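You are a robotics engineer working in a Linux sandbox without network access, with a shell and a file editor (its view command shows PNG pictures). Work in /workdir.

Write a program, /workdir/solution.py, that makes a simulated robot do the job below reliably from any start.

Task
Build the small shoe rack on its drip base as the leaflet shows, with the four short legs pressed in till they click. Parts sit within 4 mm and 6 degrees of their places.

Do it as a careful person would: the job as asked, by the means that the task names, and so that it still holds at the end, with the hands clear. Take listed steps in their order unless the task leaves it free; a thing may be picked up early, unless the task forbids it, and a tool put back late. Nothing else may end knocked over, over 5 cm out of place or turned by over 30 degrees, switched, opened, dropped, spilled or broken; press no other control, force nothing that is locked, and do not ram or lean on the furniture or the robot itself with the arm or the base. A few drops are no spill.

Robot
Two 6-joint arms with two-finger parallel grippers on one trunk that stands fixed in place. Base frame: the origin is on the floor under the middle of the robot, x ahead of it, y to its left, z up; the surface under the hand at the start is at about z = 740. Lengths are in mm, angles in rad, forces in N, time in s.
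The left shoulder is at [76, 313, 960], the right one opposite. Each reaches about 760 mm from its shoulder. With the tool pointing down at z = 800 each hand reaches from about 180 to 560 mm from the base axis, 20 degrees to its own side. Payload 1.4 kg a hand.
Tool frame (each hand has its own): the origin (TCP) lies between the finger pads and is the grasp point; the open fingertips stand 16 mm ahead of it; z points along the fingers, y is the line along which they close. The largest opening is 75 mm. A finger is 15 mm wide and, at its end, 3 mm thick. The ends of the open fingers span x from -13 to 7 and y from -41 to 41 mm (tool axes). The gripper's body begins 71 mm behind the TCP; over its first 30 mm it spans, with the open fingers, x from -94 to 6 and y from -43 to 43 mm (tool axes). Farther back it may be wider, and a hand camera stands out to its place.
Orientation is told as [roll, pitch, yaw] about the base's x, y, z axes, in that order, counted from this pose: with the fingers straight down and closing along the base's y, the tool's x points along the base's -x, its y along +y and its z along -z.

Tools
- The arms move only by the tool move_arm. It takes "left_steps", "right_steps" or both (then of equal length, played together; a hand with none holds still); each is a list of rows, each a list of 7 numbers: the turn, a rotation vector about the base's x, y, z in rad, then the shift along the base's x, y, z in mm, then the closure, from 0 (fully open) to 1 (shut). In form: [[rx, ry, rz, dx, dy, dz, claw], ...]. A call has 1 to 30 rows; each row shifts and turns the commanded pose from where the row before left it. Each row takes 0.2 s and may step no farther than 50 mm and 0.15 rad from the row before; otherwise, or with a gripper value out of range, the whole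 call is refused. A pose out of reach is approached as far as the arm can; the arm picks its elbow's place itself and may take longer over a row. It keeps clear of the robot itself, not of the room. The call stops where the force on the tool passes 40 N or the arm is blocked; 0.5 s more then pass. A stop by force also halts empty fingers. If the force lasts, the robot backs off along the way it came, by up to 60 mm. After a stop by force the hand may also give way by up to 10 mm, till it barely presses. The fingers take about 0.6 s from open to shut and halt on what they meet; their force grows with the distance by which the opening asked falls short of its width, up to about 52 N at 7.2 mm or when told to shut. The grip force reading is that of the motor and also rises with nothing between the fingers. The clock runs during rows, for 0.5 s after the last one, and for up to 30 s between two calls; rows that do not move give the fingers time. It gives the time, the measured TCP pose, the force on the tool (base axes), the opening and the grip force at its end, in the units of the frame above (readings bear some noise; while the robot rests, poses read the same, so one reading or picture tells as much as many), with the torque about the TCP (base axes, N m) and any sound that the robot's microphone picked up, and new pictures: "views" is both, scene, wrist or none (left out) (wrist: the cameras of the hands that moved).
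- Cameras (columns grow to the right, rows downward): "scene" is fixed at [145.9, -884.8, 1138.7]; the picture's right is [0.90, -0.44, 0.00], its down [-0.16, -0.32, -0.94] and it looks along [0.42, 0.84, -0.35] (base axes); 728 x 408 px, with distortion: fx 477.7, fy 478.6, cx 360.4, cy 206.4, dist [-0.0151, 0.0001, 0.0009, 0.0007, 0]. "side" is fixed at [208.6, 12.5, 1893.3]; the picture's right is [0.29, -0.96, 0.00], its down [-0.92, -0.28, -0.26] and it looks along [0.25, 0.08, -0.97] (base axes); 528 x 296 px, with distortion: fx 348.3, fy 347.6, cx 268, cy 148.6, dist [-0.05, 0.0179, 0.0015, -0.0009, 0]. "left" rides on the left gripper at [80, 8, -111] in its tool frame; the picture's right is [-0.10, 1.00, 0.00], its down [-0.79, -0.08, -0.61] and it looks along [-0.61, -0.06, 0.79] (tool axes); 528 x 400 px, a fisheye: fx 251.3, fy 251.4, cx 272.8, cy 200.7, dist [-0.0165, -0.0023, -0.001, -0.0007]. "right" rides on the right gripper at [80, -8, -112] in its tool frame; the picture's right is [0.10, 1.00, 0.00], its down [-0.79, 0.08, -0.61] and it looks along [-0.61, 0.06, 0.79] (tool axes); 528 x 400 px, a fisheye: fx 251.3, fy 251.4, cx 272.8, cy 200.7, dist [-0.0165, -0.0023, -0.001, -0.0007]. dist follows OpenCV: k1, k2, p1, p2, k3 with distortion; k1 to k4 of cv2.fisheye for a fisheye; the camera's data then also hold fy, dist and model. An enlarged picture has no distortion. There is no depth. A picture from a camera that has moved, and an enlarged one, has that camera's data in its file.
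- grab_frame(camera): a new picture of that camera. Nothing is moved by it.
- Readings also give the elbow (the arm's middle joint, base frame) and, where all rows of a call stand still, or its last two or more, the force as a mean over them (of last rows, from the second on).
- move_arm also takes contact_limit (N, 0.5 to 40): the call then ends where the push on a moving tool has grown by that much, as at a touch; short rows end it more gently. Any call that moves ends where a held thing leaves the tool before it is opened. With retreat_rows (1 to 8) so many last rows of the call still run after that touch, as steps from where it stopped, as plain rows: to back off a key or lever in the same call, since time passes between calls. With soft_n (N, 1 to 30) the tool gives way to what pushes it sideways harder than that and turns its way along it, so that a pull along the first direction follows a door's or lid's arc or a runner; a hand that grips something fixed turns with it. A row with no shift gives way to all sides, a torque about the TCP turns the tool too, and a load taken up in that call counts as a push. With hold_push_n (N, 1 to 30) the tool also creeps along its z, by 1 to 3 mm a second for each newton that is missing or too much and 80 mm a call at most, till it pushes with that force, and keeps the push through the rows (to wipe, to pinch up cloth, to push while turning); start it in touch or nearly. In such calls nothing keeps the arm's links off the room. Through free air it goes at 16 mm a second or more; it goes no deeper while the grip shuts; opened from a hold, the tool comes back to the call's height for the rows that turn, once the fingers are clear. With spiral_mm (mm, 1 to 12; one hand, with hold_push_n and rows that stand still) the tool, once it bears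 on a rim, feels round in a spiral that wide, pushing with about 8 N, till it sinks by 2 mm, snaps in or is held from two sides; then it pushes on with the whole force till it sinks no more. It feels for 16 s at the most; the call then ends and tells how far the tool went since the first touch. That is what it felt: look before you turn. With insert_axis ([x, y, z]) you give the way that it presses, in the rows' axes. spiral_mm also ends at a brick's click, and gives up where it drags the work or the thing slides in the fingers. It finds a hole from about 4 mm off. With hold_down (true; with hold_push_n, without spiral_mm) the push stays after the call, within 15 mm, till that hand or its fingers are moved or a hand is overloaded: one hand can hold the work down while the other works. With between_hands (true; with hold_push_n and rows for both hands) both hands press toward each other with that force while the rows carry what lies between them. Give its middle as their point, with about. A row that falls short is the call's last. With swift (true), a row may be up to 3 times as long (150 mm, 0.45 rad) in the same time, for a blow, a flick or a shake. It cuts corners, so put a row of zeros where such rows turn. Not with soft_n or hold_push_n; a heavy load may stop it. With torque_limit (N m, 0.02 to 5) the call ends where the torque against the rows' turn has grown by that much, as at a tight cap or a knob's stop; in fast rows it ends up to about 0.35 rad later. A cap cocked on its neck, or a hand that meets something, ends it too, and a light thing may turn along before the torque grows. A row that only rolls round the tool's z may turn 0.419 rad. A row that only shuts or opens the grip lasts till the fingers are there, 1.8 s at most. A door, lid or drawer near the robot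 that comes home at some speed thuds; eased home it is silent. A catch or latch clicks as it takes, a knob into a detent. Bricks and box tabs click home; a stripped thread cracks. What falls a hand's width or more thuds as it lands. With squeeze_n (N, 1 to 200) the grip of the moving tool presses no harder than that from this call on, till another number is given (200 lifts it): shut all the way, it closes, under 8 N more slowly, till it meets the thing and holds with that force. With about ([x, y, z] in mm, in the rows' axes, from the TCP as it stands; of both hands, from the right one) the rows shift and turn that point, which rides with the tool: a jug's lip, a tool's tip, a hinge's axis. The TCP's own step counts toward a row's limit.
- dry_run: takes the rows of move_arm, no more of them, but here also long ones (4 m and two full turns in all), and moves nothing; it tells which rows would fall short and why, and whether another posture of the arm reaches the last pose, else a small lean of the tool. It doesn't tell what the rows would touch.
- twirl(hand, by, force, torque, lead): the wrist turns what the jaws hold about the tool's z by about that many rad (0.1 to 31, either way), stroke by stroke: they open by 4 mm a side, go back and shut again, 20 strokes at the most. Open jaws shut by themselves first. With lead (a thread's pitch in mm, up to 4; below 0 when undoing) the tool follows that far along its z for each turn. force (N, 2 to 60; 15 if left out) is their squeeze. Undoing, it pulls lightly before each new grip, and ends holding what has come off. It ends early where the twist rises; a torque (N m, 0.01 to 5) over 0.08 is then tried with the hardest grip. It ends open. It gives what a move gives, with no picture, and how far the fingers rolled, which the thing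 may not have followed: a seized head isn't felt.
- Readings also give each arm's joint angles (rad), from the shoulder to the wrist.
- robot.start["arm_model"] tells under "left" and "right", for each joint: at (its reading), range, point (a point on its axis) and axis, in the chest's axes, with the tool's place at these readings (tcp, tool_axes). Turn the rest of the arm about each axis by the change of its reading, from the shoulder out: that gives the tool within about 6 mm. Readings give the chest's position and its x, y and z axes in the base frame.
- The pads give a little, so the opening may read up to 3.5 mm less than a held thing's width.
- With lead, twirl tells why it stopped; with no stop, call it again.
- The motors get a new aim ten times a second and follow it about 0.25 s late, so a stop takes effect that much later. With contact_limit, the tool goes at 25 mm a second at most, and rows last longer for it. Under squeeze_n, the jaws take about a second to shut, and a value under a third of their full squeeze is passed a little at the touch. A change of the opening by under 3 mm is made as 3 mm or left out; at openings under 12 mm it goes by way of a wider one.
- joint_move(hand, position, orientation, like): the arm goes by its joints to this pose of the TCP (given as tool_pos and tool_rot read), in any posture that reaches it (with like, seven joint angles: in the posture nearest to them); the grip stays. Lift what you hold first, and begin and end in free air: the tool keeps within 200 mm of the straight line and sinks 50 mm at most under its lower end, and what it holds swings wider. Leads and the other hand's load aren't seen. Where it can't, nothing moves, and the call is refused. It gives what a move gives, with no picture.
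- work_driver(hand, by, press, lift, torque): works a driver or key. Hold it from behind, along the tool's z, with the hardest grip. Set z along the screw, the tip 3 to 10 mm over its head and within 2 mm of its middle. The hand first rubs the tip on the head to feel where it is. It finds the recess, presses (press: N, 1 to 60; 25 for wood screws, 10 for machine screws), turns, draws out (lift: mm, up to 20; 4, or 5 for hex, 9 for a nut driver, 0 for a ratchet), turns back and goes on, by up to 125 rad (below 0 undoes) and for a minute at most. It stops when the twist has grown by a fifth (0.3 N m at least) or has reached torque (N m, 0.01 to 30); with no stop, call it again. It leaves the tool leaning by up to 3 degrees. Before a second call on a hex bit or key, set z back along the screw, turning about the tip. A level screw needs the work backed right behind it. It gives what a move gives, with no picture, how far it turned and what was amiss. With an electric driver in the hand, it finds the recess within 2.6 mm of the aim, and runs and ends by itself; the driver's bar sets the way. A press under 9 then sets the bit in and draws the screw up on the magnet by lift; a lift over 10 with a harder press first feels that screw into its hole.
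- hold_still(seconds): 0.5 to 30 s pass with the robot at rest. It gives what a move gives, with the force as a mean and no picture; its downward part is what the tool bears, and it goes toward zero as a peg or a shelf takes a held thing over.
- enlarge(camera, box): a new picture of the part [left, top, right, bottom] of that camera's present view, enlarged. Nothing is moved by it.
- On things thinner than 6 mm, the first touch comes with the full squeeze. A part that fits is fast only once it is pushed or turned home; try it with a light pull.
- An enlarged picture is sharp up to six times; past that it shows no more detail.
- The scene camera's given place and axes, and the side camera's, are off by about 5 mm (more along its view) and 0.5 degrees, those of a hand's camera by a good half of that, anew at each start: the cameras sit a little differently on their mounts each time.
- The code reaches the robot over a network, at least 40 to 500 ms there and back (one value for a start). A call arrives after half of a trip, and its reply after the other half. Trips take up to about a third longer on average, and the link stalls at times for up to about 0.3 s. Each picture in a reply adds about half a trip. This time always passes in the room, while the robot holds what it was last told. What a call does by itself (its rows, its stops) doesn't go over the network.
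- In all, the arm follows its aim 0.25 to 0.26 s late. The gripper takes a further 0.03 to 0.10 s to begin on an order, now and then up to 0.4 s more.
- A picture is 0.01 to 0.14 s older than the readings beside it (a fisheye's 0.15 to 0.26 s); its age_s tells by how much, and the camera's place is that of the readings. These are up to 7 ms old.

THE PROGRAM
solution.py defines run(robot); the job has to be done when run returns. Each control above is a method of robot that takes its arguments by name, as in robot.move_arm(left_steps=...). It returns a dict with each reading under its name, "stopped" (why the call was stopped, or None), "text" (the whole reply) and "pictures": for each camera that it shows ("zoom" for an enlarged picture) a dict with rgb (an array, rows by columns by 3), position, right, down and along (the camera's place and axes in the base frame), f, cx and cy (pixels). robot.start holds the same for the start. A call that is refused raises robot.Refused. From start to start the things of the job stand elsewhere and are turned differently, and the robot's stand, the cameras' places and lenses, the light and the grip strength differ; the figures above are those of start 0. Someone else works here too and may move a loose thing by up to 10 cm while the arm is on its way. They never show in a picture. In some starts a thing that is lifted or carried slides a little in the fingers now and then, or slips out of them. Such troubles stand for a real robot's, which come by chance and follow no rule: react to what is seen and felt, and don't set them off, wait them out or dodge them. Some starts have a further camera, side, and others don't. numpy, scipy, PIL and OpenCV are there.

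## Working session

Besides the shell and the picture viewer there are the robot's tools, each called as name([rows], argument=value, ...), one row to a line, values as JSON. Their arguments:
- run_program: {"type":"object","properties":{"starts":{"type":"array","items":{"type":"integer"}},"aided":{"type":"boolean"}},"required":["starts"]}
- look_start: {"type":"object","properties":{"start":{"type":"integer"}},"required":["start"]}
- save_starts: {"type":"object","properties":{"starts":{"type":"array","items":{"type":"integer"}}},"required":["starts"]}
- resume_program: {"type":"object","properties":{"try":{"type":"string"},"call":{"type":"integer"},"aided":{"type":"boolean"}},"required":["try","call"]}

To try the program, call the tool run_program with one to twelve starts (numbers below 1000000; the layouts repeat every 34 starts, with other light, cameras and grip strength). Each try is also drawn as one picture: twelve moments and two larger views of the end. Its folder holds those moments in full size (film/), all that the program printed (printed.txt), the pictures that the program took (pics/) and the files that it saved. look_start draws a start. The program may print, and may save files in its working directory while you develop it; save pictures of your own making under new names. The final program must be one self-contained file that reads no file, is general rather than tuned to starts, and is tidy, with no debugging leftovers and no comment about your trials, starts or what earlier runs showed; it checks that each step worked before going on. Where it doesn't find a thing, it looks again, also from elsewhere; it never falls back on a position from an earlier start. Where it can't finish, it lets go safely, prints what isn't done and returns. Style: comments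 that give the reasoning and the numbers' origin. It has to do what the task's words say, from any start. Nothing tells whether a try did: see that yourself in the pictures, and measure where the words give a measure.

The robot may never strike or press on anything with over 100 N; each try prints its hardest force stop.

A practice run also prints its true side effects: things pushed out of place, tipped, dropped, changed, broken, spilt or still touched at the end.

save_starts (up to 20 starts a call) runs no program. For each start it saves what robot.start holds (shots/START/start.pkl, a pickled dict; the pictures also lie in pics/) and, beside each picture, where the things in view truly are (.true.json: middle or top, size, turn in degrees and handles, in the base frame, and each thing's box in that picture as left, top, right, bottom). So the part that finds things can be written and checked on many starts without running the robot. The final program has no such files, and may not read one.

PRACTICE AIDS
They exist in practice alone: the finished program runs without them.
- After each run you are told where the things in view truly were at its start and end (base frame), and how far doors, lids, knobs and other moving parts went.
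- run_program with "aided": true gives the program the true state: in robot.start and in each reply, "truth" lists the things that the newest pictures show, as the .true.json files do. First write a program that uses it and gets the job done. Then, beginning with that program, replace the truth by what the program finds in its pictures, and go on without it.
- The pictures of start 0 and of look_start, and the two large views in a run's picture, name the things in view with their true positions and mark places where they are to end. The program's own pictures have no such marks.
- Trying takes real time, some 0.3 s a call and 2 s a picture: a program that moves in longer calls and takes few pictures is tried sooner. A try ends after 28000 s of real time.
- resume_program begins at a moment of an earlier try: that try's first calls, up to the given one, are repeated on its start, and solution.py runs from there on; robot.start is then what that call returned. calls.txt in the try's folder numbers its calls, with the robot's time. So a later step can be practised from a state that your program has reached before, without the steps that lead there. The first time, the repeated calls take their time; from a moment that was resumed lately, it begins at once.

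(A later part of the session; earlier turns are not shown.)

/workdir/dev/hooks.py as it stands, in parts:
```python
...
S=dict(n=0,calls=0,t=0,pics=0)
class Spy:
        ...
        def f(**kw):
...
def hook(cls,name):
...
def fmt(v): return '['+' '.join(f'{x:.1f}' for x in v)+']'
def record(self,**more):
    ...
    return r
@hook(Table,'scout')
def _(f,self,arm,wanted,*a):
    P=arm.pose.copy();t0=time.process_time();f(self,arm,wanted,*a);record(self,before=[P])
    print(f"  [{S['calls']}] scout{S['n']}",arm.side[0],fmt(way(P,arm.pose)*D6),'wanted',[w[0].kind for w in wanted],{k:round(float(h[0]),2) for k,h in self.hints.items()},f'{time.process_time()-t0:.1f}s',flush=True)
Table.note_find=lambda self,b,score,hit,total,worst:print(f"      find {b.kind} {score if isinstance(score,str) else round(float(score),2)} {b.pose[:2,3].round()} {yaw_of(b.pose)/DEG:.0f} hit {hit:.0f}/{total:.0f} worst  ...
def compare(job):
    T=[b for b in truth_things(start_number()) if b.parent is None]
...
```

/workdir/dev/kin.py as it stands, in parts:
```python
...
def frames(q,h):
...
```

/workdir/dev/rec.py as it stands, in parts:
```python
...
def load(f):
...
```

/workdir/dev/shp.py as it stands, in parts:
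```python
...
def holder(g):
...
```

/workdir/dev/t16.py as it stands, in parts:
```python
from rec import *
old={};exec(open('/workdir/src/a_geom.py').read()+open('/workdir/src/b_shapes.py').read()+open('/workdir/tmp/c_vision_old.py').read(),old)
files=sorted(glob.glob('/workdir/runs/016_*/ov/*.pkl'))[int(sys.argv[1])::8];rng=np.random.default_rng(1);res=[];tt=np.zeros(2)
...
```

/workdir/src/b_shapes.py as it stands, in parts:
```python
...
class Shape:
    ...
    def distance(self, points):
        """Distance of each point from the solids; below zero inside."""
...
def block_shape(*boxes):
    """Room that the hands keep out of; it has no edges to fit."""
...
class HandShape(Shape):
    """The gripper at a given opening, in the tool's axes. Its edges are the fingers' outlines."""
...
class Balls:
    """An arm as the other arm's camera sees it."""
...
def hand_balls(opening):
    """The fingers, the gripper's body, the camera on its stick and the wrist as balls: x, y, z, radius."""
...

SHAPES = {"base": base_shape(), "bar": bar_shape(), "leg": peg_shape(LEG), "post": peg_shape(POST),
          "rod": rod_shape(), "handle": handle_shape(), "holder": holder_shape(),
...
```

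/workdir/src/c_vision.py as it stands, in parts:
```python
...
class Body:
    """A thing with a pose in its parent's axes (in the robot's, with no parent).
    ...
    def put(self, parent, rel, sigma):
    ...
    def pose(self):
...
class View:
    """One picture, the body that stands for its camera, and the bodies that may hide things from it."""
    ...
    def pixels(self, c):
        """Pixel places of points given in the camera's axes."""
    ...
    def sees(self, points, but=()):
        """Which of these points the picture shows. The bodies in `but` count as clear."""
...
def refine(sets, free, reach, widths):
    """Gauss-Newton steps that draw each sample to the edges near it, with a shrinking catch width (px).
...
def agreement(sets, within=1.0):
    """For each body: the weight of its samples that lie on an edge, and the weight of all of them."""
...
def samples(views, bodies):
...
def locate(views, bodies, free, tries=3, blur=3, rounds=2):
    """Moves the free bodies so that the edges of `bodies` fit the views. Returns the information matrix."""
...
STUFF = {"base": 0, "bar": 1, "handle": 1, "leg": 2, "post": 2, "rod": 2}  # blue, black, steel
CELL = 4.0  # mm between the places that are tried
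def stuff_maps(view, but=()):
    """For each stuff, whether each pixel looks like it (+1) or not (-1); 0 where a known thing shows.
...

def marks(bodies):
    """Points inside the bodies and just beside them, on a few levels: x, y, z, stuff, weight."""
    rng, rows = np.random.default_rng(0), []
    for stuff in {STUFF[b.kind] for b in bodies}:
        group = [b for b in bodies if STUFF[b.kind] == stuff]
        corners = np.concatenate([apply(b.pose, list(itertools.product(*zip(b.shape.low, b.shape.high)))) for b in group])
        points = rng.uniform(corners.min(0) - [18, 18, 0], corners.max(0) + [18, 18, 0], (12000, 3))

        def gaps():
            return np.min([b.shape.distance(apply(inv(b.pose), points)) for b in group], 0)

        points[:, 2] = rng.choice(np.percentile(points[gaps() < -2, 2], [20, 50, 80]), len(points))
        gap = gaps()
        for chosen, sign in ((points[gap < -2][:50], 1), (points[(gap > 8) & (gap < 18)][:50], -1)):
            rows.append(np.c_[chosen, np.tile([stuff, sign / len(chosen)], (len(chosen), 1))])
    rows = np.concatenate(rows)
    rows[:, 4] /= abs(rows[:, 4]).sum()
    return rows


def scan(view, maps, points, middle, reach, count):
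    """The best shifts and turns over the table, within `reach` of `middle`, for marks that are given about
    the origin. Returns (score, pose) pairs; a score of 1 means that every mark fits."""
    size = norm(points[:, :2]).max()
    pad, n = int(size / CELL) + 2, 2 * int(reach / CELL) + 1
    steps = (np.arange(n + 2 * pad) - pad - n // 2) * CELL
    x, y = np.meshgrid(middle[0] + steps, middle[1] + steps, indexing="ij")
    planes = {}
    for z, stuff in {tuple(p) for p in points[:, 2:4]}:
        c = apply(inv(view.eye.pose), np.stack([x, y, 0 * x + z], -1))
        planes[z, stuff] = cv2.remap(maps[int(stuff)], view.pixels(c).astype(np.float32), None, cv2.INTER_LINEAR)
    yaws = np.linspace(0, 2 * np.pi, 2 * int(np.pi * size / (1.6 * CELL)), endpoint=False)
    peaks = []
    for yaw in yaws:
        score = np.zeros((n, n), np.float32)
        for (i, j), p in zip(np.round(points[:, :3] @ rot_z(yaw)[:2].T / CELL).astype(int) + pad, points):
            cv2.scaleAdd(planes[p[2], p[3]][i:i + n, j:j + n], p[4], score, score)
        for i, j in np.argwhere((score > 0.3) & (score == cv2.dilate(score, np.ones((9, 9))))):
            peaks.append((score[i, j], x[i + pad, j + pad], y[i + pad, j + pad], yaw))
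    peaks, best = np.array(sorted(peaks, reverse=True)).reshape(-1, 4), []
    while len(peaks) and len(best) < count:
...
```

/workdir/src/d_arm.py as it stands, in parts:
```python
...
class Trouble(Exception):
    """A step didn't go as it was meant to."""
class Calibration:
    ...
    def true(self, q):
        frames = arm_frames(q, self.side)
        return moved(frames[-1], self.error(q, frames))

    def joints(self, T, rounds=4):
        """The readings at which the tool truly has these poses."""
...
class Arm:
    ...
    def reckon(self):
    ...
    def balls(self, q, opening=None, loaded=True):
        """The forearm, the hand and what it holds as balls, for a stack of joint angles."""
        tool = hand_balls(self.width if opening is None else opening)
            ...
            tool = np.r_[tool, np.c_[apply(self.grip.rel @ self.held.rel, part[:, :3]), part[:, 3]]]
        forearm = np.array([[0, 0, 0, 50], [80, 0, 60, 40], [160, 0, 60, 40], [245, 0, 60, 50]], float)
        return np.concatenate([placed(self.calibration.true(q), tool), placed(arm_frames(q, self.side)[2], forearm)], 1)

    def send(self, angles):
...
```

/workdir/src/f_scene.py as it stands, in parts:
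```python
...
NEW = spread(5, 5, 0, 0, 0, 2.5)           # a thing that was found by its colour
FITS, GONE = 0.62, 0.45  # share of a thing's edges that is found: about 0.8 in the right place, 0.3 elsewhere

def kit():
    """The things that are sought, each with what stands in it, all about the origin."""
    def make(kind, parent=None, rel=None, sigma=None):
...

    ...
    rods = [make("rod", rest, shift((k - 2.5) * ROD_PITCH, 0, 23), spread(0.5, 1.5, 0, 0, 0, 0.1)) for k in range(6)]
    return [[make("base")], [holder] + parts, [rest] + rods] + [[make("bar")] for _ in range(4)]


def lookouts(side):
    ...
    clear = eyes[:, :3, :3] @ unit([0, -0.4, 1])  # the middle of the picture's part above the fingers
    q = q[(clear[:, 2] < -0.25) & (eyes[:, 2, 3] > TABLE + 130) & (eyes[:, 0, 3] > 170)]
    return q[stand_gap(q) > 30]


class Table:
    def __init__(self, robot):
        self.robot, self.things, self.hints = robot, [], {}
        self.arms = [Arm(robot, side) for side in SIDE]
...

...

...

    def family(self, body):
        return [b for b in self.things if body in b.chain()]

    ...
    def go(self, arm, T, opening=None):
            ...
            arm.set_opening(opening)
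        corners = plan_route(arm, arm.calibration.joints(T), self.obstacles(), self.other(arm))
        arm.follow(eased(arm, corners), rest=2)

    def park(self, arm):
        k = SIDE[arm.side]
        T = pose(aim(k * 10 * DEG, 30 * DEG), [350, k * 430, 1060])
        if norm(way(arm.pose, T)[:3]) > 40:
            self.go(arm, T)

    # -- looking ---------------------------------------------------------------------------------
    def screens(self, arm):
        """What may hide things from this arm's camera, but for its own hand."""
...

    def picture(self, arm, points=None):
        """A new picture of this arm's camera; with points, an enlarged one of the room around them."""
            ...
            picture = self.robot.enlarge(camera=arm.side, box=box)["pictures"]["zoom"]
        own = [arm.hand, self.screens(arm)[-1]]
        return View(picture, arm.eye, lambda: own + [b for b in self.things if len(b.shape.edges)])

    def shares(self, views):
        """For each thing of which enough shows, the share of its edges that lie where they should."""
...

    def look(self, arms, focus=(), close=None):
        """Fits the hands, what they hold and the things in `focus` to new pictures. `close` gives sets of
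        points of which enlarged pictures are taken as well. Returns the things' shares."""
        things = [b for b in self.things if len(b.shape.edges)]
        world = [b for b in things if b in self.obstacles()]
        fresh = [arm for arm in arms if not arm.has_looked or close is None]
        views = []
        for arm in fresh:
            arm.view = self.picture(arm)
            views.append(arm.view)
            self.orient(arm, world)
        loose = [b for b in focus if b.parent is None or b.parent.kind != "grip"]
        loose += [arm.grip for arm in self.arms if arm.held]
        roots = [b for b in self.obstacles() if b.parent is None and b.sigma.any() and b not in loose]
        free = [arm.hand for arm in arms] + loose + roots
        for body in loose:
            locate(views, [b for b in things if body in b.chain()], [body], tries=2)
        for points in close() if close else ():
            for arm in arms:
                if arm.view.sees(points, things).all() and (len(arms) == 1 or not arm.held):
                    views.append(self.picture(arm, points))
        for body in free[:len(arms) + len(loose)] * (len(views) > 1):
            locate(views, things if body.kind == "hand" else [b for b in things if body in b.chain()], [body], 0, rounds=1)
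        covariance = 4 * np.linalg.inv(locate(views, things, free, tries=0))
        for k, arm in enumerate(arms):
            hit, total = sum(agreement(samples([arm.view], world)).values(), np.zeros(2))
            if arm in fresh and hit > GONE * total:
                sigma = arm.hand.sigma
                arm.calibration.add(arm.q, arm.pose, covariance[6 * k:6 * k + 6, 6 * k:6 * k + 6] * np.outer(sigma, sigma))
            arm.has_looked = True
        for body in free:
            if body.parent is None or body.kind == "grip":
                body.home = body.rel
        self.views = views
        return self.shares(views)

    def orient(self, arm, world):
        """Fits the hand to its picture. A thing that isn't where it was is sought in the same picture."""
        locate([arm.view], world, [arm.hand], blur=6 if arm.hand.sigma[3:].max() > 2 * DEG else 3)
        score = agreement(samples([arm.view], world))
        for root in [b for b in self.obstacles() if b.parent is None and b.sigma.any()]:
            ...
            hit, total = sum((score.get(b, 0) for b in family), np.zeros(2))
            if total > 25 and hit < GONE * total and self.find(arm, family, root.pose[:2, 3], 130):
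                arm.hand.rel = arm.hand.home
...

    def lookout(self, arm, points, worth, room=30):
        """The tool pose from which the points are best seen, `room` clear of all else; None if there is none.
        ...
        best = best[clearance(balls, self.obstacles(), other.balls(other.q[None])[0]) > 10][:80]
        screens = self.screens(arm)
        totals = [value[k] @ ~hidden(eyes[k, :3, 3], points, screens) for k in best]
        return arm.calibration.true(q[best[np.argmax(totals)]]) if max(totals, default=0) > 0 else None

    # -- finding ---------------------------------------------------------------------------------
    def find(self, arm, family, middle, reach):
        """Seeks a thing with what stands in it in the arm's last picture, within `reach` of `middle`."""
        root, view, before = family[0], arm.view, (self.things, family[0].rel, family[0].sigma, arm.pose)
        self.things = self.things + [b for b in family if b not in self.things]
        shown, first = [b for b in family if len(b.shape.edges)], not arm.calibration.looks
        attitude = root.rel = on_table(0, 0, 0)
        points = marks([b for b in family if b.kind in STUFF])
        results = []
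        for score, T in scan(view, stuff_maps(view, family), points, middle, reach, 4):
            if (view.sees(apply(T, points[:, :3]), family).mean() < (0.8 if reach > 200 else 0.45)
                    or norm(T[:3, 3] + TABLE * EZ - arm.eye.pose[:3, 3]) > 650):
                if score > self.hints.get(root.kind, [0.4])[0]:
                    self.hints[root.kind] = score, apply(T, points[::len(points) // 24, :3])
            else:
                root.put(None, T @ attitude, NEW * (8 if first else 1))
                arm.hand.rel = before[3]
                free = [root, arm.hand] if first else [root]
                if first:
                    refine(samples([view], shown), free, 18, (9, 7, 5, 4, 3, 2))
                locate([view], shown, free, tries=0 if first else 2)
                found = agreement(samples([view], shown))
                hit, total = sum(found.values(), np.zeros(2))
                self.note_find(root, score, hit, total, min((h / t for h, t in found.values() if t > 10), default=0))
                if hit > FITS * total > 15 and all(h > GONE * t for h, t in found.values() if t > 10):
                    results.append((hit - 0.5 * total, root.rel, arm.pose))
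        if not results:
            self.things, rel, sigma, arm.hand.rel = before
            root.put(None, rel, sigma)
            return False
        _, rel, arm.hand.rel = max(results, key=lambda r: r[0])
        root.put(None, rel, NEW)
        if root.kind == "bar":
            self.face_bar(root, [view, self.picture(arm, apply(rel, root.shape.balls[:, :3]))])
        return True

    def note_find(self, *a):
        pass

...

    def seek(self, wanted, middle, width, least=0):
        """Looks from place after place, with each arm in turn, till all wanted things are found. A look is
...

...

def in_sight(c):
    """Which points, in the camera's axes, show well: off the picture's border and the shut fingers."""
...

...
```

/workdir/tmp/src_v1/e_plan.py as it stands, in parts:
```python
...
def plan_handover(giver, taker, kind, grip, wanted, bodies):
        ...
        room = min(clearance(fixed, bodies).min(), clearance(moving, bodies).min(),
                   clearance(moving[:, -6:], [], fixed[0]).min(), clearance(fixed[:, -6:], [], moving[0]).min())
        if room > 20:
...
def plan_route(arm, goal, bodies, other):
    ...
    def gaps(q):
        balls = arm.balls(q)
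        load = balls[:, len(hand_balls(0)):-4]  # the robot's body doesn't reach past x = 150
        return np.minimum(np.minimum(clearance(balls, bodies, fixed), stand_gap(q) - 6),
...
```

View /workdir/tmp/a.png

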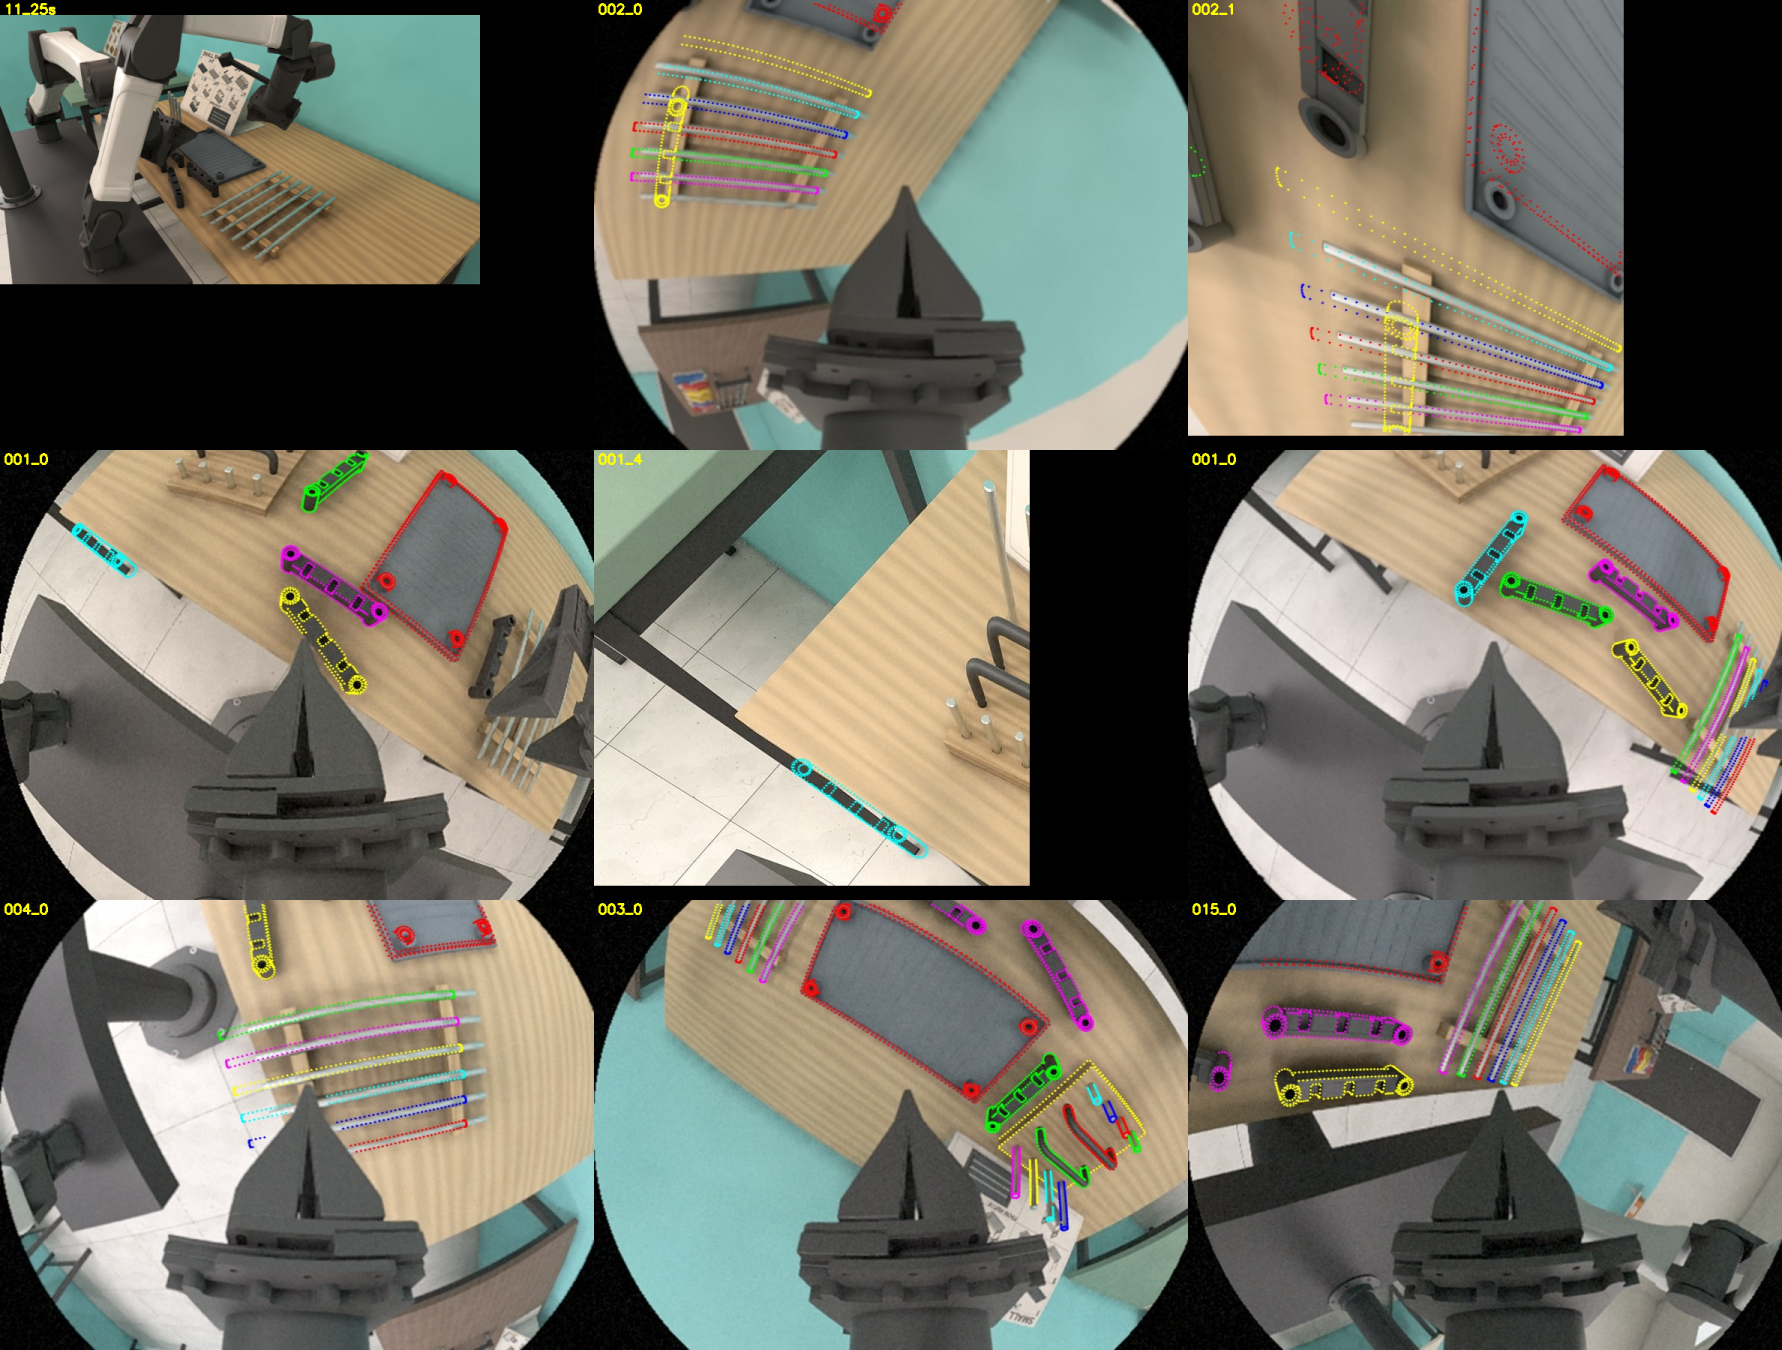

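```bash
cd /workdir; python3 - <<'E'
p='src/d_arm.py';s=open(p).read()
s=s.replace('''        """The forearm, the hand and what it holds as balls, for a stack of joint angles."""''','''        """The hand, what it holds and the arm's links as balls, for a stack of joint angles."""''')
s=s.replace('''        forearm = np.array([[0, 0, 0, 50], [80, 0, 60, 40], [160, 0, 60, 40], [245, 0, 60, 50]], float)
        return np.concatenate([placed(self.calibration.true(q), tool), placed(arm_frames(q, self.side)[2], forearm)], 1)
''','''        frames = arm_frames(q, self.side)
        return np.concatenate([placed(self.calibration.true(q), tool), placed(frames[1], UPPER_ARM_BALLS),
                               placed(frames[2], FOREARM_BALLS)], 1)
''')
open(p,'w').write(s)
p='src/b_shapes.py';s=open(p).read()
s=s.replace('''SHAPES = {"base"''','''UPPER_ARM_BALLS = np.array([[0, 0, 0, 55], [0, 0, 70, 42], [0, 0, 130, 42], [0, 0, 195, 42]], float)
FOREARM_BALLS = np.array([[0, 0, 0, 52], [60, 0, 55, 42], [120, 0, 60, 40], [180, 0, 60, 40], [245, 0, 60, 50]], float)
LINKS = len(UPPER_ARM_BALLS) + len(FOREARM_BALLS)
SHAPES = {"base"''')
open(p,'w').write(s)
p='src/e_plan.py';s=open(p).read()
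s=s.replace("clearance(moving[:, -6:], [], fixed[0]).min(), clearance(fixed[:, -6:], [], moving[0]).min())","clearance(moving[:, -2 - LINKS:], [], fixed[0]).min(), clearance(fixed[:, -2 - LINKS:], [], moving[0]).min())")
s=s.replace("len(hand_balls(0)):-4]","len(hand_balls(0)):-LINKS]")
open(p,'w').write(s)

p='src/c_vision.py';s=open(p).read()
i=s.index('def marks(')
s=s[:i]+'''def marks(bodies):
    """Points inside the bodies and just beside them, on a few levels: x, y, z, stuff, weight."""
    rng, rows = np.random.default_rng(0), []
    for stuff in {STUFF[b.kind] for b in bodies}:
        group = [b for b in bodies if STUFF[b.kind] == stuff]
        corners = np.concatenate([apply(b.pose, list(itertools.product(*zip(b.shape.low, b.shape.high)))) for b in group])
        points = rng.uniform(corners.min(0) - [18, 18, 0], corners.max(0) + [18, 18, 0], (12000, 3))

        def gaps():
            return np.min([b.shape.distance(apply(inv(b.pose), points)) for b in group], 0)

        points[:, 2] = rng.choice(np.percentile(points[gaps() < -2, 2], [20, 50, 80]), len(points))
        gap = gaps()
        for part, sign in ((points[gap < -2], 1), (points[(gap > 8) & (gap < 18)], -1)):
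            chosen, apart = [], np.full(len(part), np.inf)
            for _ in range(40 + 10 * len(group)):  # evenly spread, so that the ends get their share
                chosen.append(part[apart.argmax()])
                apart = np.minimum(apart, norm(part - chosen[-1]))
            rows.append(np.c_[chosen, np.tile([stuff, sign / len(chosen)], (len(chosen), 1))])
    rows = np.concatenate(rows)
    rows[:, 4] /= abs(rows[:, 4]).sum()
    return rows


def scan(views, family, region, count):
    """The best shifts (within the region: least and most x, y) and turns for a thing that stands at the
    origin, with what stands in it. Returns (score, pose) pairs; a score of 1 means that every mark fits."""
    points = marks([b for b in family if b.kind in STUFF])
    size = norm(points[:, :2]).max()
    pad, (n, m) = int(size / CELL) + 2, (np.ptp(region, axis=0) / CELL).astype(int)
    x, y = np.mgrid[-pad:n + pad, -pad:m + pad] * CELL + np.reshape(region[0], (2, 1, 1))
    maps, planes = [stuff_maps(view, family) for view in views], {}
    for z, stuff in {tuple(p) for p in points[:, 2:4]}:
        votes = []
        for view, stuffs in zip(views, maps):
            c = apply(inv(view.eye.pose), np.stack([x, y, 0 * x + z], -1))
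            votes.append(cv2.remap(stuffs[int(stuff)], view.pixels(c).astype(np.float32), None, cv2.INTER_LINEAR))
        planes[z, stuff] = np.sum(votes, 0) / np.maximum(np.sum(np.array(votes) != 0, 0, np.float32), 1)
    peaks = []
    for yaw in np.linspace(0, 2 * np.pi, 2 * int(np.pi * size / (1.6 * CELL)), endpoint=False):
        score = np.zeros((n, m), np.float32)
        for (i, j), p in zip(np.round(points[:, :3] @ rot_z(yaw)[:2].T / CELL).astype(int) + pad, points):
            cv2.scaleAdd(planes[p[2], p[3]][i:i + n, j:j + m], p[4], score, score)
        for i, j in np.argwhere((score > 0.3) & (score == cv2.dilate(score, np.ones((9, 9))))):
            peaks.append((score[i, j], x[i + pad, j + pad], y[i + pad, j + pad], yaw))
    peaks, best = np.array(sorted(peaks, reverse=True)).reshape(-1, 4), []
    while len(peaks) and len(best) < count:
        score, px, py, yaw = peaks[0]
        best.append((score, pose(rot_z(yaw), [px, py, 0])))
        turned = abs(wrap(peaks[:, 3] - yaw, 2 * np.pi if family[0].kind == "holder" else np.pi))
        peaks = peaks[(norm(peaks[:, 1:3] - [px, py]) > 22) | (turned > 25 * DEG)]
    return best
'''
open(p,'w').write(s)

p='src/f_scene.py';s=open(p).read()
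s=s.replace('''    return [[make("base")], [holder] + parts,''','''    return [[holder] + parts,''').replace('"""The things that are sought, each','"""The things that are sought beside the base, each')
s=s.replace('''    q = q[(clear[:, 2] < -0.25) & (eyes[:, 2, 3] > TABLE + 130) & (eyes[:, 0, 3] > 170)]''','''    x, y, z = eyes[:, :3, 3].T
    q = q[(clear[:, 2] < -0.25) & (x > 150) & (y * SIDE[side] > -120) & (z > TABLE + 130)]''')
s=s.replace("self.robot, self.things, self.hints = robot, [], {}","self.robot, self.things, self.base, self.hints = robot, [], None, []")
s=s.replace('''FITS, GONE =''','''WHOLE_TABLE = np.array([[170, -660], [850, 660]])  # what the hands can reach of it, and a little more
FITS, GONE =''')
s=s.replace('''        corners = plan_route(arm, arm.calibration.joints(T), self.obstacles(), self.other(arm))
        arm.follow''','''        goal, other = arm.calibration.joints(T), self.other(arm)
        try:
            corners = plan_route(arm, goal, self.obstacles(), other)
        except Trouble:
            if other.held:
                raise
            other.follow(eased(other, plan_route(other, parked(other), self.obstacles(), arm)), rest=2)
            corners = plan_route(arm, goal, self.obstacles(), other)
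        arm.follow''')
s=s.replace('''        k = SIDE[arm.side]
        T = pose(aim(k * 10 * DEG, 30 * DEG), [350, k * 430, 1060])
        if norm(way(arm.pose, T)[:3]) > 40:
            self.go(arm, T)
''','''        if norm(arm.q - parked(arm)) > 0.15:
            self.go(arm, arm.calibration.true(parked(arm)))
''')
s=s.replace('''class Table:
''','''def parked(arm):
    """Joint angles with the hand high up and off to its own side."""
    k = SIDE[arm.side]
    return inverse(pose(aim(k * 10 * DEG, 30 * DEG), [350, k * 430, 1060]), arm.side)


class Table:
''')
s=s.replace('''            if total > 25 and hit < GONE * total and self.find(arm, family, root.pose[:2, 3], 130):''','''            if total > 25 and hit < GONE * total and self.find([arm.view], family, around(root), 1):''')
i=s.index('    # -- finding');j=s.index('    def note_find(')
s=s[:i]+'''    # -- finding ---------------------------------------------------------------------------------
    def find(self, views, family, region, witnesses):
        """Seeks a thing, with what stands in it, by its colour. It counts as found where its edges fit in so
        many of the views; the likeliest place short of that is kept as a hint."""
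        root, results, hints = family[0], [], []
        before, self.things = (self.things, root.rel, root.sigma), list(dict.fromkeys(self.things + family))
        shown, attitude = [b for b in family if len(b.shape.edges)], on_table(0, 0, 0)
        root.rel = attitude
        for score, T in scan(views, family, region, 4):
            fits, against = [], 0
            for view in views:
                root.put(None, T @ attitude, NEW)
                points = np.concatenate([apply(b.pose, b.shape.balls[::3, :3]) for b in family if b.kind in STUFF])
                if view.sees(points, family).mean() > 0.6 and overlook(view.eye.pose[None, :3, 3], points).mean() > 0.2:
                    locate([view], shown, [root], tries=2)
                    found = agreement(samples([view], shown)).values()
                    hit, total = sum(found, np.zeros(2))
                    self.note_find(root, score, hit, total, min((h / t for h, t in found if t > 10), default=0))
                    if hit > FITS * total > 15 and all(h > GONE * t for h, t in found if t > 10):
                        fits.append((hit - 0.5 * total, root.rel))
                    else:
                        against += 1
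            if len(fits) >= max(witnesses, against + 1) and score > 0.55:
                results.append((score, max(fits, key=lambda f: f[0])[1]))
            elif len(fits) >= against:
                hints.append((score, points))
        if results:
            root.put(None, max(results, key=lambda r: r[0])[1], NEW)
        else:
            self.things, self.hints = before[0], self.hints + hints[:1]
            root.put(None, *before[1:])
        return bool(results)

'''+s[j:]
i=s.index('    def seek(');j=s.index('def in_sight(')
s=s[:i]+'''    def anchor(self, arm):
        """An arm's first look may be 6 degrees off. It is fitted to the base, which can't be mistaken."""
        base = Body("base", SHAPES["base"], None, on_table(0, 0, 0))
        for score, T in scan([arm.view], [base] + [self.base] * 0, WHOLE_TABLE, 1):
            base.put(None, T @ base.rel, 8 * NEW)
            refine(samples([arm.view], [base]), [base, arm.hand], 18, (9, 7, 5, 4, 3, 2))
            locate([arm.view], [base], [base, arm.hand], tries=0)
            hit, total = sum(agreement(samples([arm.view], [base])).values(), np.zeros(2))
            self.note_find(base, score, hit, total, 0)
            if hit > FITS * total > 70:
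                if self.base is None:
                    self.base = base
                    self.things.append(base)
                    base.put(None, base.rel, STANDING)
                twin = max(base.pose @ TWINS["base"], key=lambda T: T[:3, 0] @ self.base.pose[:3, 0])
                arm.hand.rel = self.base.pose @ inv(twin) @ arm.pose
                return True
        arm.reckon()
        return False

    def scout(self, arm):
        """Takes a picture and fits the hand to it. Returns it with a camera that stays where it was."""
        arm.view = self.picture(arm)
        if not arm.calibration.looks:
            known, self.things = self.things, []
            found = self.anchor(arm)
            self.things = known + self.things
            if not found:
                return None
        else:
            self.orient(arm)
        self.fit([arm], [arm], [arm.view], [])
        hand = Body("hand", arm.hand.shape, None, arm.pose)
        return View(arm.view.lens, Body("eye", None, hand, arm.eye.rel), self.screens(arm, hand))

    def seek(self, wanted, middle, width):
        """Looks from place after place, with each arm in turn, till all wanted things are found. A look is
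        aimed at a hint of the last one, else at the spots seen the least; the base should show in it too."""
        spots = np.mgrid[200:800:50, -600:601:50, TABLE + 20:TABLE + 21].reshape(3, -1).T
        need, views, self.hints = np.exp(-0.5 * (norm(spots[:, :2] - middle) / width) ** 2) + 0.01, [], []
        for arm in self.arms * 9:
            points, weights = spots, need / need.sum()
            hints = [hint for hint in self.hints if hint[1][0, 1] * SIDE[arm.side] > -250]
            if hints:
                points = max(hints, key=lambda hint: hint[0])[1]
                weights = np.full(len(points), 1 / len(points))
            if self.base:
                corners = apply(self.base.pose, np.mgrid[-180:181:180, -95:96:95, 20:21].reshape(3, -1).T)
                points, weights = np.r_[points, corners], np.r_[weights, np.full(9, 0.02 if arm.calibration.looks else 1)]
            past = np.array([view.eye.pose[:3, 3] for view in views] + [[0, 0, 0]])
            T = self.lookout(arm, points, lambda eyes: weights * overlook(eyes, points)
                             * np.minimum(cdist(eyes, past).min(1, keepdims=True) / 80, 1))
            if T is not None:
                self.go(arm, T, opening=0)
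                view = self.scout(arm)
                need *= 1 - 0.8 * arm.view.sees(spots, self.things) * overlook(arm.eye.pose[None, :3, 3], spots)[0]
                views += [view] * (view is not None)
            if len(views) > 1:
                self.hints, missed = [], set()
                for family in list(wanted):
                    if family[0].kind not in missed and self.find(views[-8:], family, WHOLE_TABLE, 2):
                        wanted.remove(family)
                    else:
                        missed.add(family[0].kind)
            if not wanted:
                return
        raise Trouble(f"the {wanted[0][0].kind if self.base else 'base'} can't be found")

    def survey(self):
        """Finds all things. Till then the hands keep over the posts' height, and off the leaflet's side."""
        unknown = Body("unknown", block_shape(([150, -900, 0], [1200, 900, 140]), ([560, -900, 0], [1200, 900, 270])),
                       None, on_table(0, 0, 0))
        wanted = kit()
        holder, self.things = wanted[0][0], [unknown]
        self.seek(wanted, [500, 0], 260)
        self.things = self.things[1:] + [Body("leaflet", SHAPES["leaflet"], None, holder.pose)]
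        self.recentre()


def around(body):
    """Where a thing may be that someone has moved by up to 10 cm."""
    return body.pose[:2, 3] + [[-125], [125]]


'''+s[j:]
s=s.replace("[base] + [self.base] * 0","[base]")
i=s.index('    def screens(');j=s.index('    def picture(')
s=s[:i]+'''    def screens(self, arm, *own):
        """Gives what may hide things from this arm's camera: all things, and the other arm as it is now."""
        other = self.other(arm)
        arms = [Body("arm", Balls(other.balls(other.q[None], loaded=False)[0])), *own]
        return lambda: arms + outlined(self.things)

'''+s[j:]
s=s.replace('''        own = [arm.hand, self.screens(arm)[-1]]
        return View(picture, arm.eye, lambda: own + [b for b in self.things if len(b.shape.edges)])
''','''        return View(picture, arm.eye, self.screens(arm, arm.hand))
''')
s=s.replace("screens = self.screens(arm)\n","screens = self.screens(arm)()\n")
i=s.index('    def shares(');j=s.index('    def lookout(')
s=s[:i]+'''    def look(self, arms, focus=(), close=None):
        """Fits the hands, what they hold and the things in `focus` to new pictures. `close` gives sets of
        points of which enlarged pictures are taken as well. Returns, for each thing of which enough shows,
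        the share of its edges that lie where they should."""
        fresh, views = [arm for arm in arms if not arm.has_looked or close is None], []
        for arm in fresh:
            arm.view = self.picture(arm)
            views.append(arm.view)
            self.orient(arm)
        loose = [b for b in focus if b in self.obstacles()] + [arm.grip for arm in self.arms if arm.held]
        for body in loose:
            locate(views, outlined(self.family(body)), [body], tries=2)
        for points in close() if close else ():
            for arm in arms:
                if arm.view.sees(points, self.things).all() and (len(arms) == 1 or not arm.held):
                    views.append(self.picture(arm, points))
        if len(views) > 1:
            for arm in arms:
                locate(views, outlined(self.things), [arm.hand], tries=0, rounds=1)
            for body in loose:
                locate(views, outlined(self.family(body)), [body], tries=0, rounds=1)
        return self.fit(arms, fresh, views, loose)

    def orient(self, arm):
        """Fits the hand to its picture. A thing that isn't where it was is sought in the same picture."""
        world = outlined(self.obstacles())
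        locate([arm.view], world, [arm.hand], blur=6 if arm.hand.sigma[3:].max() > 2 * DEG else 3)
        score = agreement(samples([arm.view], world))
        for root in self.roots():
            hit, total = sum((score.get(b, 0) for b in self.family(root)), np.zeros(2))
            if total > 25 and hit < GONE * total and self.find([arm.view], self.family(root), around(root), 1):
                arm.hand.rel = arm.hand.home
                locate([arm.view], world, [arm.hand, root])

    def fit(self, arms, fresh, views, loose):
        """The last fit of a look, of everything at once. The arms with a fresh picture learn from it."""
        things = outlined(self.things)
        free = [arm.hand for arm in arms] + list(dict.fromkeys(loose + self.roots()))
        covariance = 4 * np.linalg.inv(locate(views, things, free, tries=0))  # neighbouring samples err alike
        for k, arm in enumerate(arms):
            hit, total = sum(agreement(samples([arm.view], outlined(self.obstacles()))).values(), np.zeros(2))
            self.note_find(arm.hand, 'fit', hit, total, 0)
            if arm in fresh and hit > GONE * total:
                own = covariance[6 * k:6 * k + 6, 6 * k:6 * k + 6]
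                arm.calibration.add(arm.q, arm.pose, own * np.outer(arm.hand.sigma, arm.hand.sigma))
            arm.has_looked = True
        score = agreement(samples(views, things))
        for body in self.roots():
            hit, total = sum((score.get(b, 0) for b in self.family(body)), np.zeros(2))
            sure = hit > FITS * total > 50
            body.put(None, body.rel, np.maximum(body.sigma * (0.6 if sure else 1), STANDING))
        for arm in self.arms:
            arm.grip.home = arm.grip.rel
        return {body: hit / total for body, (hit, total) in score.items() if total > 6}

'''+s[j:]
s=s.replace('''    def family(self, body):''','''    def roots(self):
        """The things that stand on the table by themselves, and whose edges are fitted."""
        return [b for b in self.things if b.parent is None and b.sigma.any()]

    def family(self, body):''')
s=s.replace('''def around(body):''','''def outlined(bodies):
    return [b for b in bodies if len(b.shape.edges)]


def around(body):''')
open(p,'w').write(s)

p='dev/hooks.py';s=open(p).read()
i=s.index("@hook(Table,'scout')");j=s.index('Table.note_find')
s=s[:i]+'''@hook(Table,'scout')
def _(f,self,arm,*a):
    P=arm.pose.copy();t0=time.process_time();r=f(self,arm,*a);record(self,before=[P])
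    print(f"  [{S['calls']}] scout{S['n']}",arm.side[0],fmt(way(P,arm.pose)*D6),'known',[b.kind for b in self.roots()],'hints',[(round(float(h[0]),2),h[1].mean(0).round()) for h in self.hints],f'{time.process_time()-t0:.1f}s cpu {time.process_time():.0f}',flush=True)
    return r
'''+s[j:]
open(p,'w').write(s)
E
cat > dev/sim.py <<'E'
"""A crude offline stand-in that replays recorded survey pictures is not possible; this only smoke-tests."""
from hooks import *
from paper import Fake
E
rm dev/sim.py; cd dev; export OMP_NUM_THREADS=1 OPENBLAS_NUM_THREADS=1
cat > t19.py <<'E'
from hooks import *
# offline replay of recorded survey pictures (old format ok): the arms are teleported to the recorded q
d=sys.argv[1];s=int(d.split('start')[-1]);st=pickle.load(open(f'/workdir/shots/{s%34}/start.pkl','rb'))
recs=[pickle.load(open(f,'rb')) for f in sorted(glob.glob(f'/workdir/runs/{d}/ov/*.pkl'))];cur={}
class R:
    start=st
    def grab_frame(self,camera):
        p=cur['r']['pics'][0][1];return dict(pictures={camera:{**p,'rgb':cv2.imdecode(p['rgb'],1)}})
job=Job(R());os.makedirs(f'/workdir/tmp/x_start{s}',exist_ok=True);os.chdir(f'/workdir/tmp/x_start{s}')
def go(self,arm,T,opening=None):
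    if not recs: raise Trouble('no more records')
    cur['r']=r=recs.pop(0);assert r['pics'][0][0]==self.arms.index(arm)
    for a,x in zip(self.arms,r['arms']): a.q=x['q'];a.width=x['width'];a.hand.shape=HandShape(a.width);a.reckon()
Table.go=go
try: job.survey()
except Trouble as e: print(e);job.recentre()
compare(job)
E
for s in 2 31; do python3 t19.py 022_start$s; done
```

```text
      find base 0.83 [ 470. -103.] 92 hit 221/285 worst 0.00
      find hand fit [272.  91.] 41 hit 180/235 worst 0.00
  [0] scout1 l [0.9 1.0 6.1 0.3 -3.1 -0.7] known ['base'] hints [] 0.5s cpu 2
  [0] scout2 r [0.0 0.0 0.0 0.0 0.0 0.0] known ['base'] hints [] 0.3s cpu 2
      find hand fit [413. 101.] -113 hit 160/216 worst 0.00
  [0] scout3 l [-2.8 8.9 12.4 2.6 -0.5 0.1] known ['base'] hints [] 0.2s cpu 3
      find holder 0.37 [446. 268.] -5 hit 208/257 worst 0.66
      find holder 0.37 [ 279. -209.] 175 hit 61/165 worst 0.17
      find holder 0.34 [436. 219.] 167 hit 120/282 worst 0.17
      find holder 0.32 [441. 268.] 174 hit 180/279 worst 0.28
      find bar 0.86 [ 320. -217.] -7 hit 46/71 worst 0.65
      find bar 0.69 [ 245. -316.] -6 hit 42/57 worst 0.74
      find bar 0.69 [299.  -2.] 171 hit 46/65 worst 0.71
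      find bar 0.69 [292.   2.] 171 hit 64/95 worst 0.68
      find bar 0.69 [215.  45.] 174 hit 62/93 worst 0.67
      find bar 0.86 [ 320. -217.] -7 hit 46/71 worst 0.65
      find bar 0.69 [ 245. -316.] -6 hit 42/57 worst 0.74
      find bar 0.69 [215.  45.] 174 hit 62/93 worst 0.67
      find bar 0.63 [ 249. -280.] -5 hit 35/55 worst 0.64
      find base 0.7 [ 467. -106.] -88 hit 160/245 worst 0.00
      find hand fit [457. -87.] 113 hit 170/248 worst 0.00
  [0] scout4 r [3.5 1.5 5.3 1.1 -0.0 0.3] known ['base', 'bar'] hints [(0.37, array([461., 264., 796.])), (0.48, array([ 466., -464.,  763.])), (0.86, array([ 320., -224.,  762.]))] 0.5s cpu 6
      find holder 0.36 [446. 268.] -5 hit 208/257 worst 0.66
      find holder 0.33 [436. 219.] 167 hit 120/282 worst 0.17
      find holder 0.32 [441. 268.] 174 hit 179/279 worst 0.28
      find rest 0.37 [ 453. -391.] 88 hit 160/270 worst 0.19
      find bar 0.81 [ 320. -217.] 173 hit 46/73 worst 0.63
      find bar 0.81 [ 316. -216.] 173 hit 32/44 worst 0.73
      find bar 0.81 [ 317. -218.] 173 hit 56/87 worst 0.65
      find bar 0.62 [ 246. -306.] -6 hit 39/58 worst 0.68
      find bar 0.62 [ 244. -309.] -5 hit 37/80 worst 0.47
      find bar 0.62 [237.  46.] -5 hit 47/96 worst 0.48
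      find bar 0.62 [219.  44.] -6 hit 47/87 worst 0.55
      find bar 0.58 [ 244. -330.] 174 hit 42/59 worst 0.71
      find bar 0.58 [ 241. -318.] 174 hit 45/76 worst 0.59
      find bar 0.62 [ 246. -306.] -6 hit 39/58 worst 0.68
      find bar 0.62 [ 244. -309.] -5 hit 37/80 worst 0.47
      find bar 0.62 [237.  46.] -5 hit 47/96 worst 0.48
      find bar 0.62 [219.  44.] -6 hit 47/87 worst 0.55
      find bar 0.58 [ 244. -330.] 174 hit 42/59 worst 0.71
      find bar 0.58 [ 241. -318.] 174 hit 45/76 worst 0.59
no more records
   vs truth base [2.6 5.4] -1.6
   vs truth bar [-0.4 8.5] -1.4
   vs truth bar [-2.1 6.0] 178.9
      find base 0.73 [606. -31.] 179 hit 195/248 worst 0.00
      find hand fit [259.  87.] 45 hit 175/200 worst 0.00
  [0] scout1 l [-10.6 -5.6 1.6 -3.8 -2.6 1.2] known ['base'] hints [] 0.5s cpu 1
  [0] scout2 r [0.0 0.0 0.0 0.0 0.0 0.0] known ['base'] hints [] 0.3s cpu 2
      find hand fit [425. 146.] -78 hit 207/243 worst 0.00
  [0] scout3 l [2.8 7.0 -4.3 2.2 1.3 -0.1] known ['base'] hints [] 0.2s cpu 3
      find bar 0.9 [579. 201.] 84 hit 52/64 worst 0.81
      find bar 0.9 [580. 202.] 84 hit 74/101 worst 0.73
      find bar 0.79 [398. 103.] -1 hit 76/96 worst 0.80
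      find bar 0.77 [324.  74.] 160 hit 61/89 worst 0.69
      find bar 0.77 [323.  75.] 160 hit 69/89 worst 0.78
      find bar 0.63 [272. 496.] 178 hit 36/62 worst 0.59
      find bar 0.79 [398. 103.] -1 hit 76/96 worst 0.80
      find bar 0.77 [324.  74.] 160 hit 61/89 worst 0.69
      find bar 0.77 [323.  75.] 160 hit 69/89 worst 0.78
      find bar 0.63 [272. 496.] 178 hit 36/62 worst 0.59
      find bar 0.59 [ 477. -183.] -88 hit 55/65 worst 0.85
      find bar 0.59 [ 477. -186.] -88 hit 67/82 worst 0.82
      find bar 0.79 [398. 103.] -1 hit 76/96 worst 0.80
      find bar 0.63 [272. 496.] 178 hit 36/62 worst 0.59
      find bar 0.59 [ 477. -183.] -88 hit 55/65 worst 0.85
      find bar 0.59 [ 477. -186.] -88 hit 67/82 worst 0.82
      find bar 0.59 [270. 451.] -2 hit 40/65 worst 0.62
      find bar 0.79 [398. 103.] -1 hit 76/96 worst 0.80
      find bar 0.63 [272. 496.] 178 hit 36/62 worst 0.59
      find bar 0.59 [270. 451.] -2 hit 40/65 worst 0.62
      find bar 0.53 [214.  39.] -61 hit 40/82 worst 0.49
      find base 0.69 [601. -18.] 180 hit 228/279 worst 0.00
      find hand fit [ 415. -137.] 105 hit 320/403 worst 0.00
  [0] scout4 r [2.9 -7.7 1.8 1.5 3.3 -2.2] known ['base', 'bar', 'bar', 'bar'] hints [(0.37, array([ 486., -344.,  763.])), (0.79, array([402.,  92., 762.]))] 0.5s cpu 7
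      find rest 0.3 [ 307. -343.] 90 hit 157/278 worst 0.48
      find bar 0.77 [398. 103.] -1 hit 76/96 worst 0.80
      find bar 0.77 [398. 105.] -1 hit 65/81 worst 0.80
      find bar 0.63 [272. 496.] 178 hit 36/62 worst 0.59
      find bar 0.59 [270. 451.] -2 hit 40/65 worst 0.62
      find bar 0.53 [395. 132.] 12 hit 46/96 worst 0.48
      find bar 0.53 [406. 126.] 13 hit 34/76 worst 0.45
      find hand fit [434. 341.] 71 hit 193/225 worst 0.00
  [0] scout5 l [1.8 1.8 2.1 0.6 0.4 0.2] known ['base', 'bar', 'bar', 'bar', 'bar'] hints [(0.35, array([ 462., -344.,  763.]))] 0.3s cpu 9
      find holder 0.43 [543. 367.] -170 hit 194/284 worst 0.26
      find holder 0.39 [548. 368.] 10 hit 266/318 worst 0.71
      find rest 0.3 [ 307. -343.] 90 hit 157/278 worst 0.48
      find hand fit [ 433. -252.] -64 hit 265/312 worst 0.00
  [0] scout6 r [-1.7 -4.7 -2.2 -0.2 0.2 0.0] known ['base', 'bar', 'bar', 'bar', 'bar'] hints [(0.39, array([561., 368., 796.])), (0.35, array([ 462., -344.,  763.]))] 0.3s cpu 11
      find holder 0.43 [543. 367.] -170 hit 194/284 worst 0.26
      find holder 0.39 [548. 368.] 10 hit 266/318 worst 0.71
      find rest 0.85 [ 473. -340.] 91 hit 319/560 worst 0.53
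      find rest 0.71 [ 471. -368.] 91 hit 354/570 worst 0.25
      find rest 0.66 [ 470. -293.] -89 hit 313/506 worst 0.29
      find rest 0.61 [ 480. -406.] 91 hit 300/551 worst 0.17
      find bar 0.93 [580. 201.] 84 hit 66/84 worst 0.78
      find bar 0.51 [547. 191.] 98 hit 38/86 worst 0.45
      find bar 0.47 [527. 189.] 97 hit 32/88 worst 0.37
      find bar 0.44 [673. 193.] 88 hit 34/74 worst 0.46
      find hand fit [416.  90.] 54 hit 301/381 worst 0.00
  [0] scout7 l [-0.8 -3.4 1.1 0.3 0.4 0.1] known ['base', 'bar', 'bar', 'bar', 'bar'] hints [(0.39, array([561., 368., 796.]))] 0.8s cpu 14
      find holder 0.35 [543. 367.] -170 hit 194/284 worst 0.26
      find holder 0.35 [544. 364.] -170 hit 158/237 worst 0.39
      find holder 0.35 [548. 368.] 10 hit 266/318 worst 0.71
      find holder 0.35 [549. 365.] 10 hit 166/189 worst 0.83
      find rest 0.8 [ 478. -330.] -89 hit 365/547 worst 0.59
      find rest 0.69 [ 471. -368.] 91 hit 353/570 worst 0.25
      find rest 0.66 [ 470. -293.] -89 hit 310/498 worst 0.27
      find rest 0.57 [ 471. -266.] -90 hit 131/212 worst 0.27
      find rest 0.57 [ 478. -254.] -89 hit 241/457 worst 0.24
      find hand fit [ 367. -423.] -148 hit 230/307 worst 0.00
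  [0] scout8 r [-0.8 0.1 3.7 0.6 -1.0 -0.1] known ['base', 'bar', 'bar', 'bar', 'bar'] hints [(0.35, array([565., 368., 796.])), (0.8, array([ 466., -340.,  763.]))] 0.3s cpu 17
      find rest 0.85 [ 470. -330.] 91 hit 373/549 worst 0.57
      find rest 0.85 [ 473. -340.] 91 hit 309/429 worst 0.62
      find rest 0.71 [ 471. -368.] 91 hit 353/570 worst 0.25
      find rest 0.71 [ 473. -378.] 91 hit 300/449 worst 0.32
      find rest 0.69 [ 470. -293.] -89 hit 312/503 worst 0.29
      find rest 0.69 [ 472. -301.] -89 hit 281/403 worst 0.40
      find rest 0.59 [ 471. -266.] -90 hit 132/207 worst 0.30
      find rest 0.59 [ 472. -264.] -89 hit 231/461 worst 0.14
      find rest 0.59 [ 472. -263.] -89 hit 230/351 worst 0.19
      find hand fit [458. 352.] -62 hit 235/295 worst 0.00
  [0] scout9 l [0.1 1.6 0.8 0.2 -0.2 -0.1] known ['base', 'bar', 'bar', 'bar', 'bar', 'rest'] hints [] 0.3s cpu 21
no more records
   vs truth base [1.9 -4.1] -0.6
   vs truth bar [6.6 -2.4] -1.1
   vs truth bar [2.2 -0.3] 179.4
   vs truth bar [0.9 -3.6] -1.0
   vs truth bar [3.4 -0.7] 179.1
   vs truth rest [-4.7 4.3] -0.2
```

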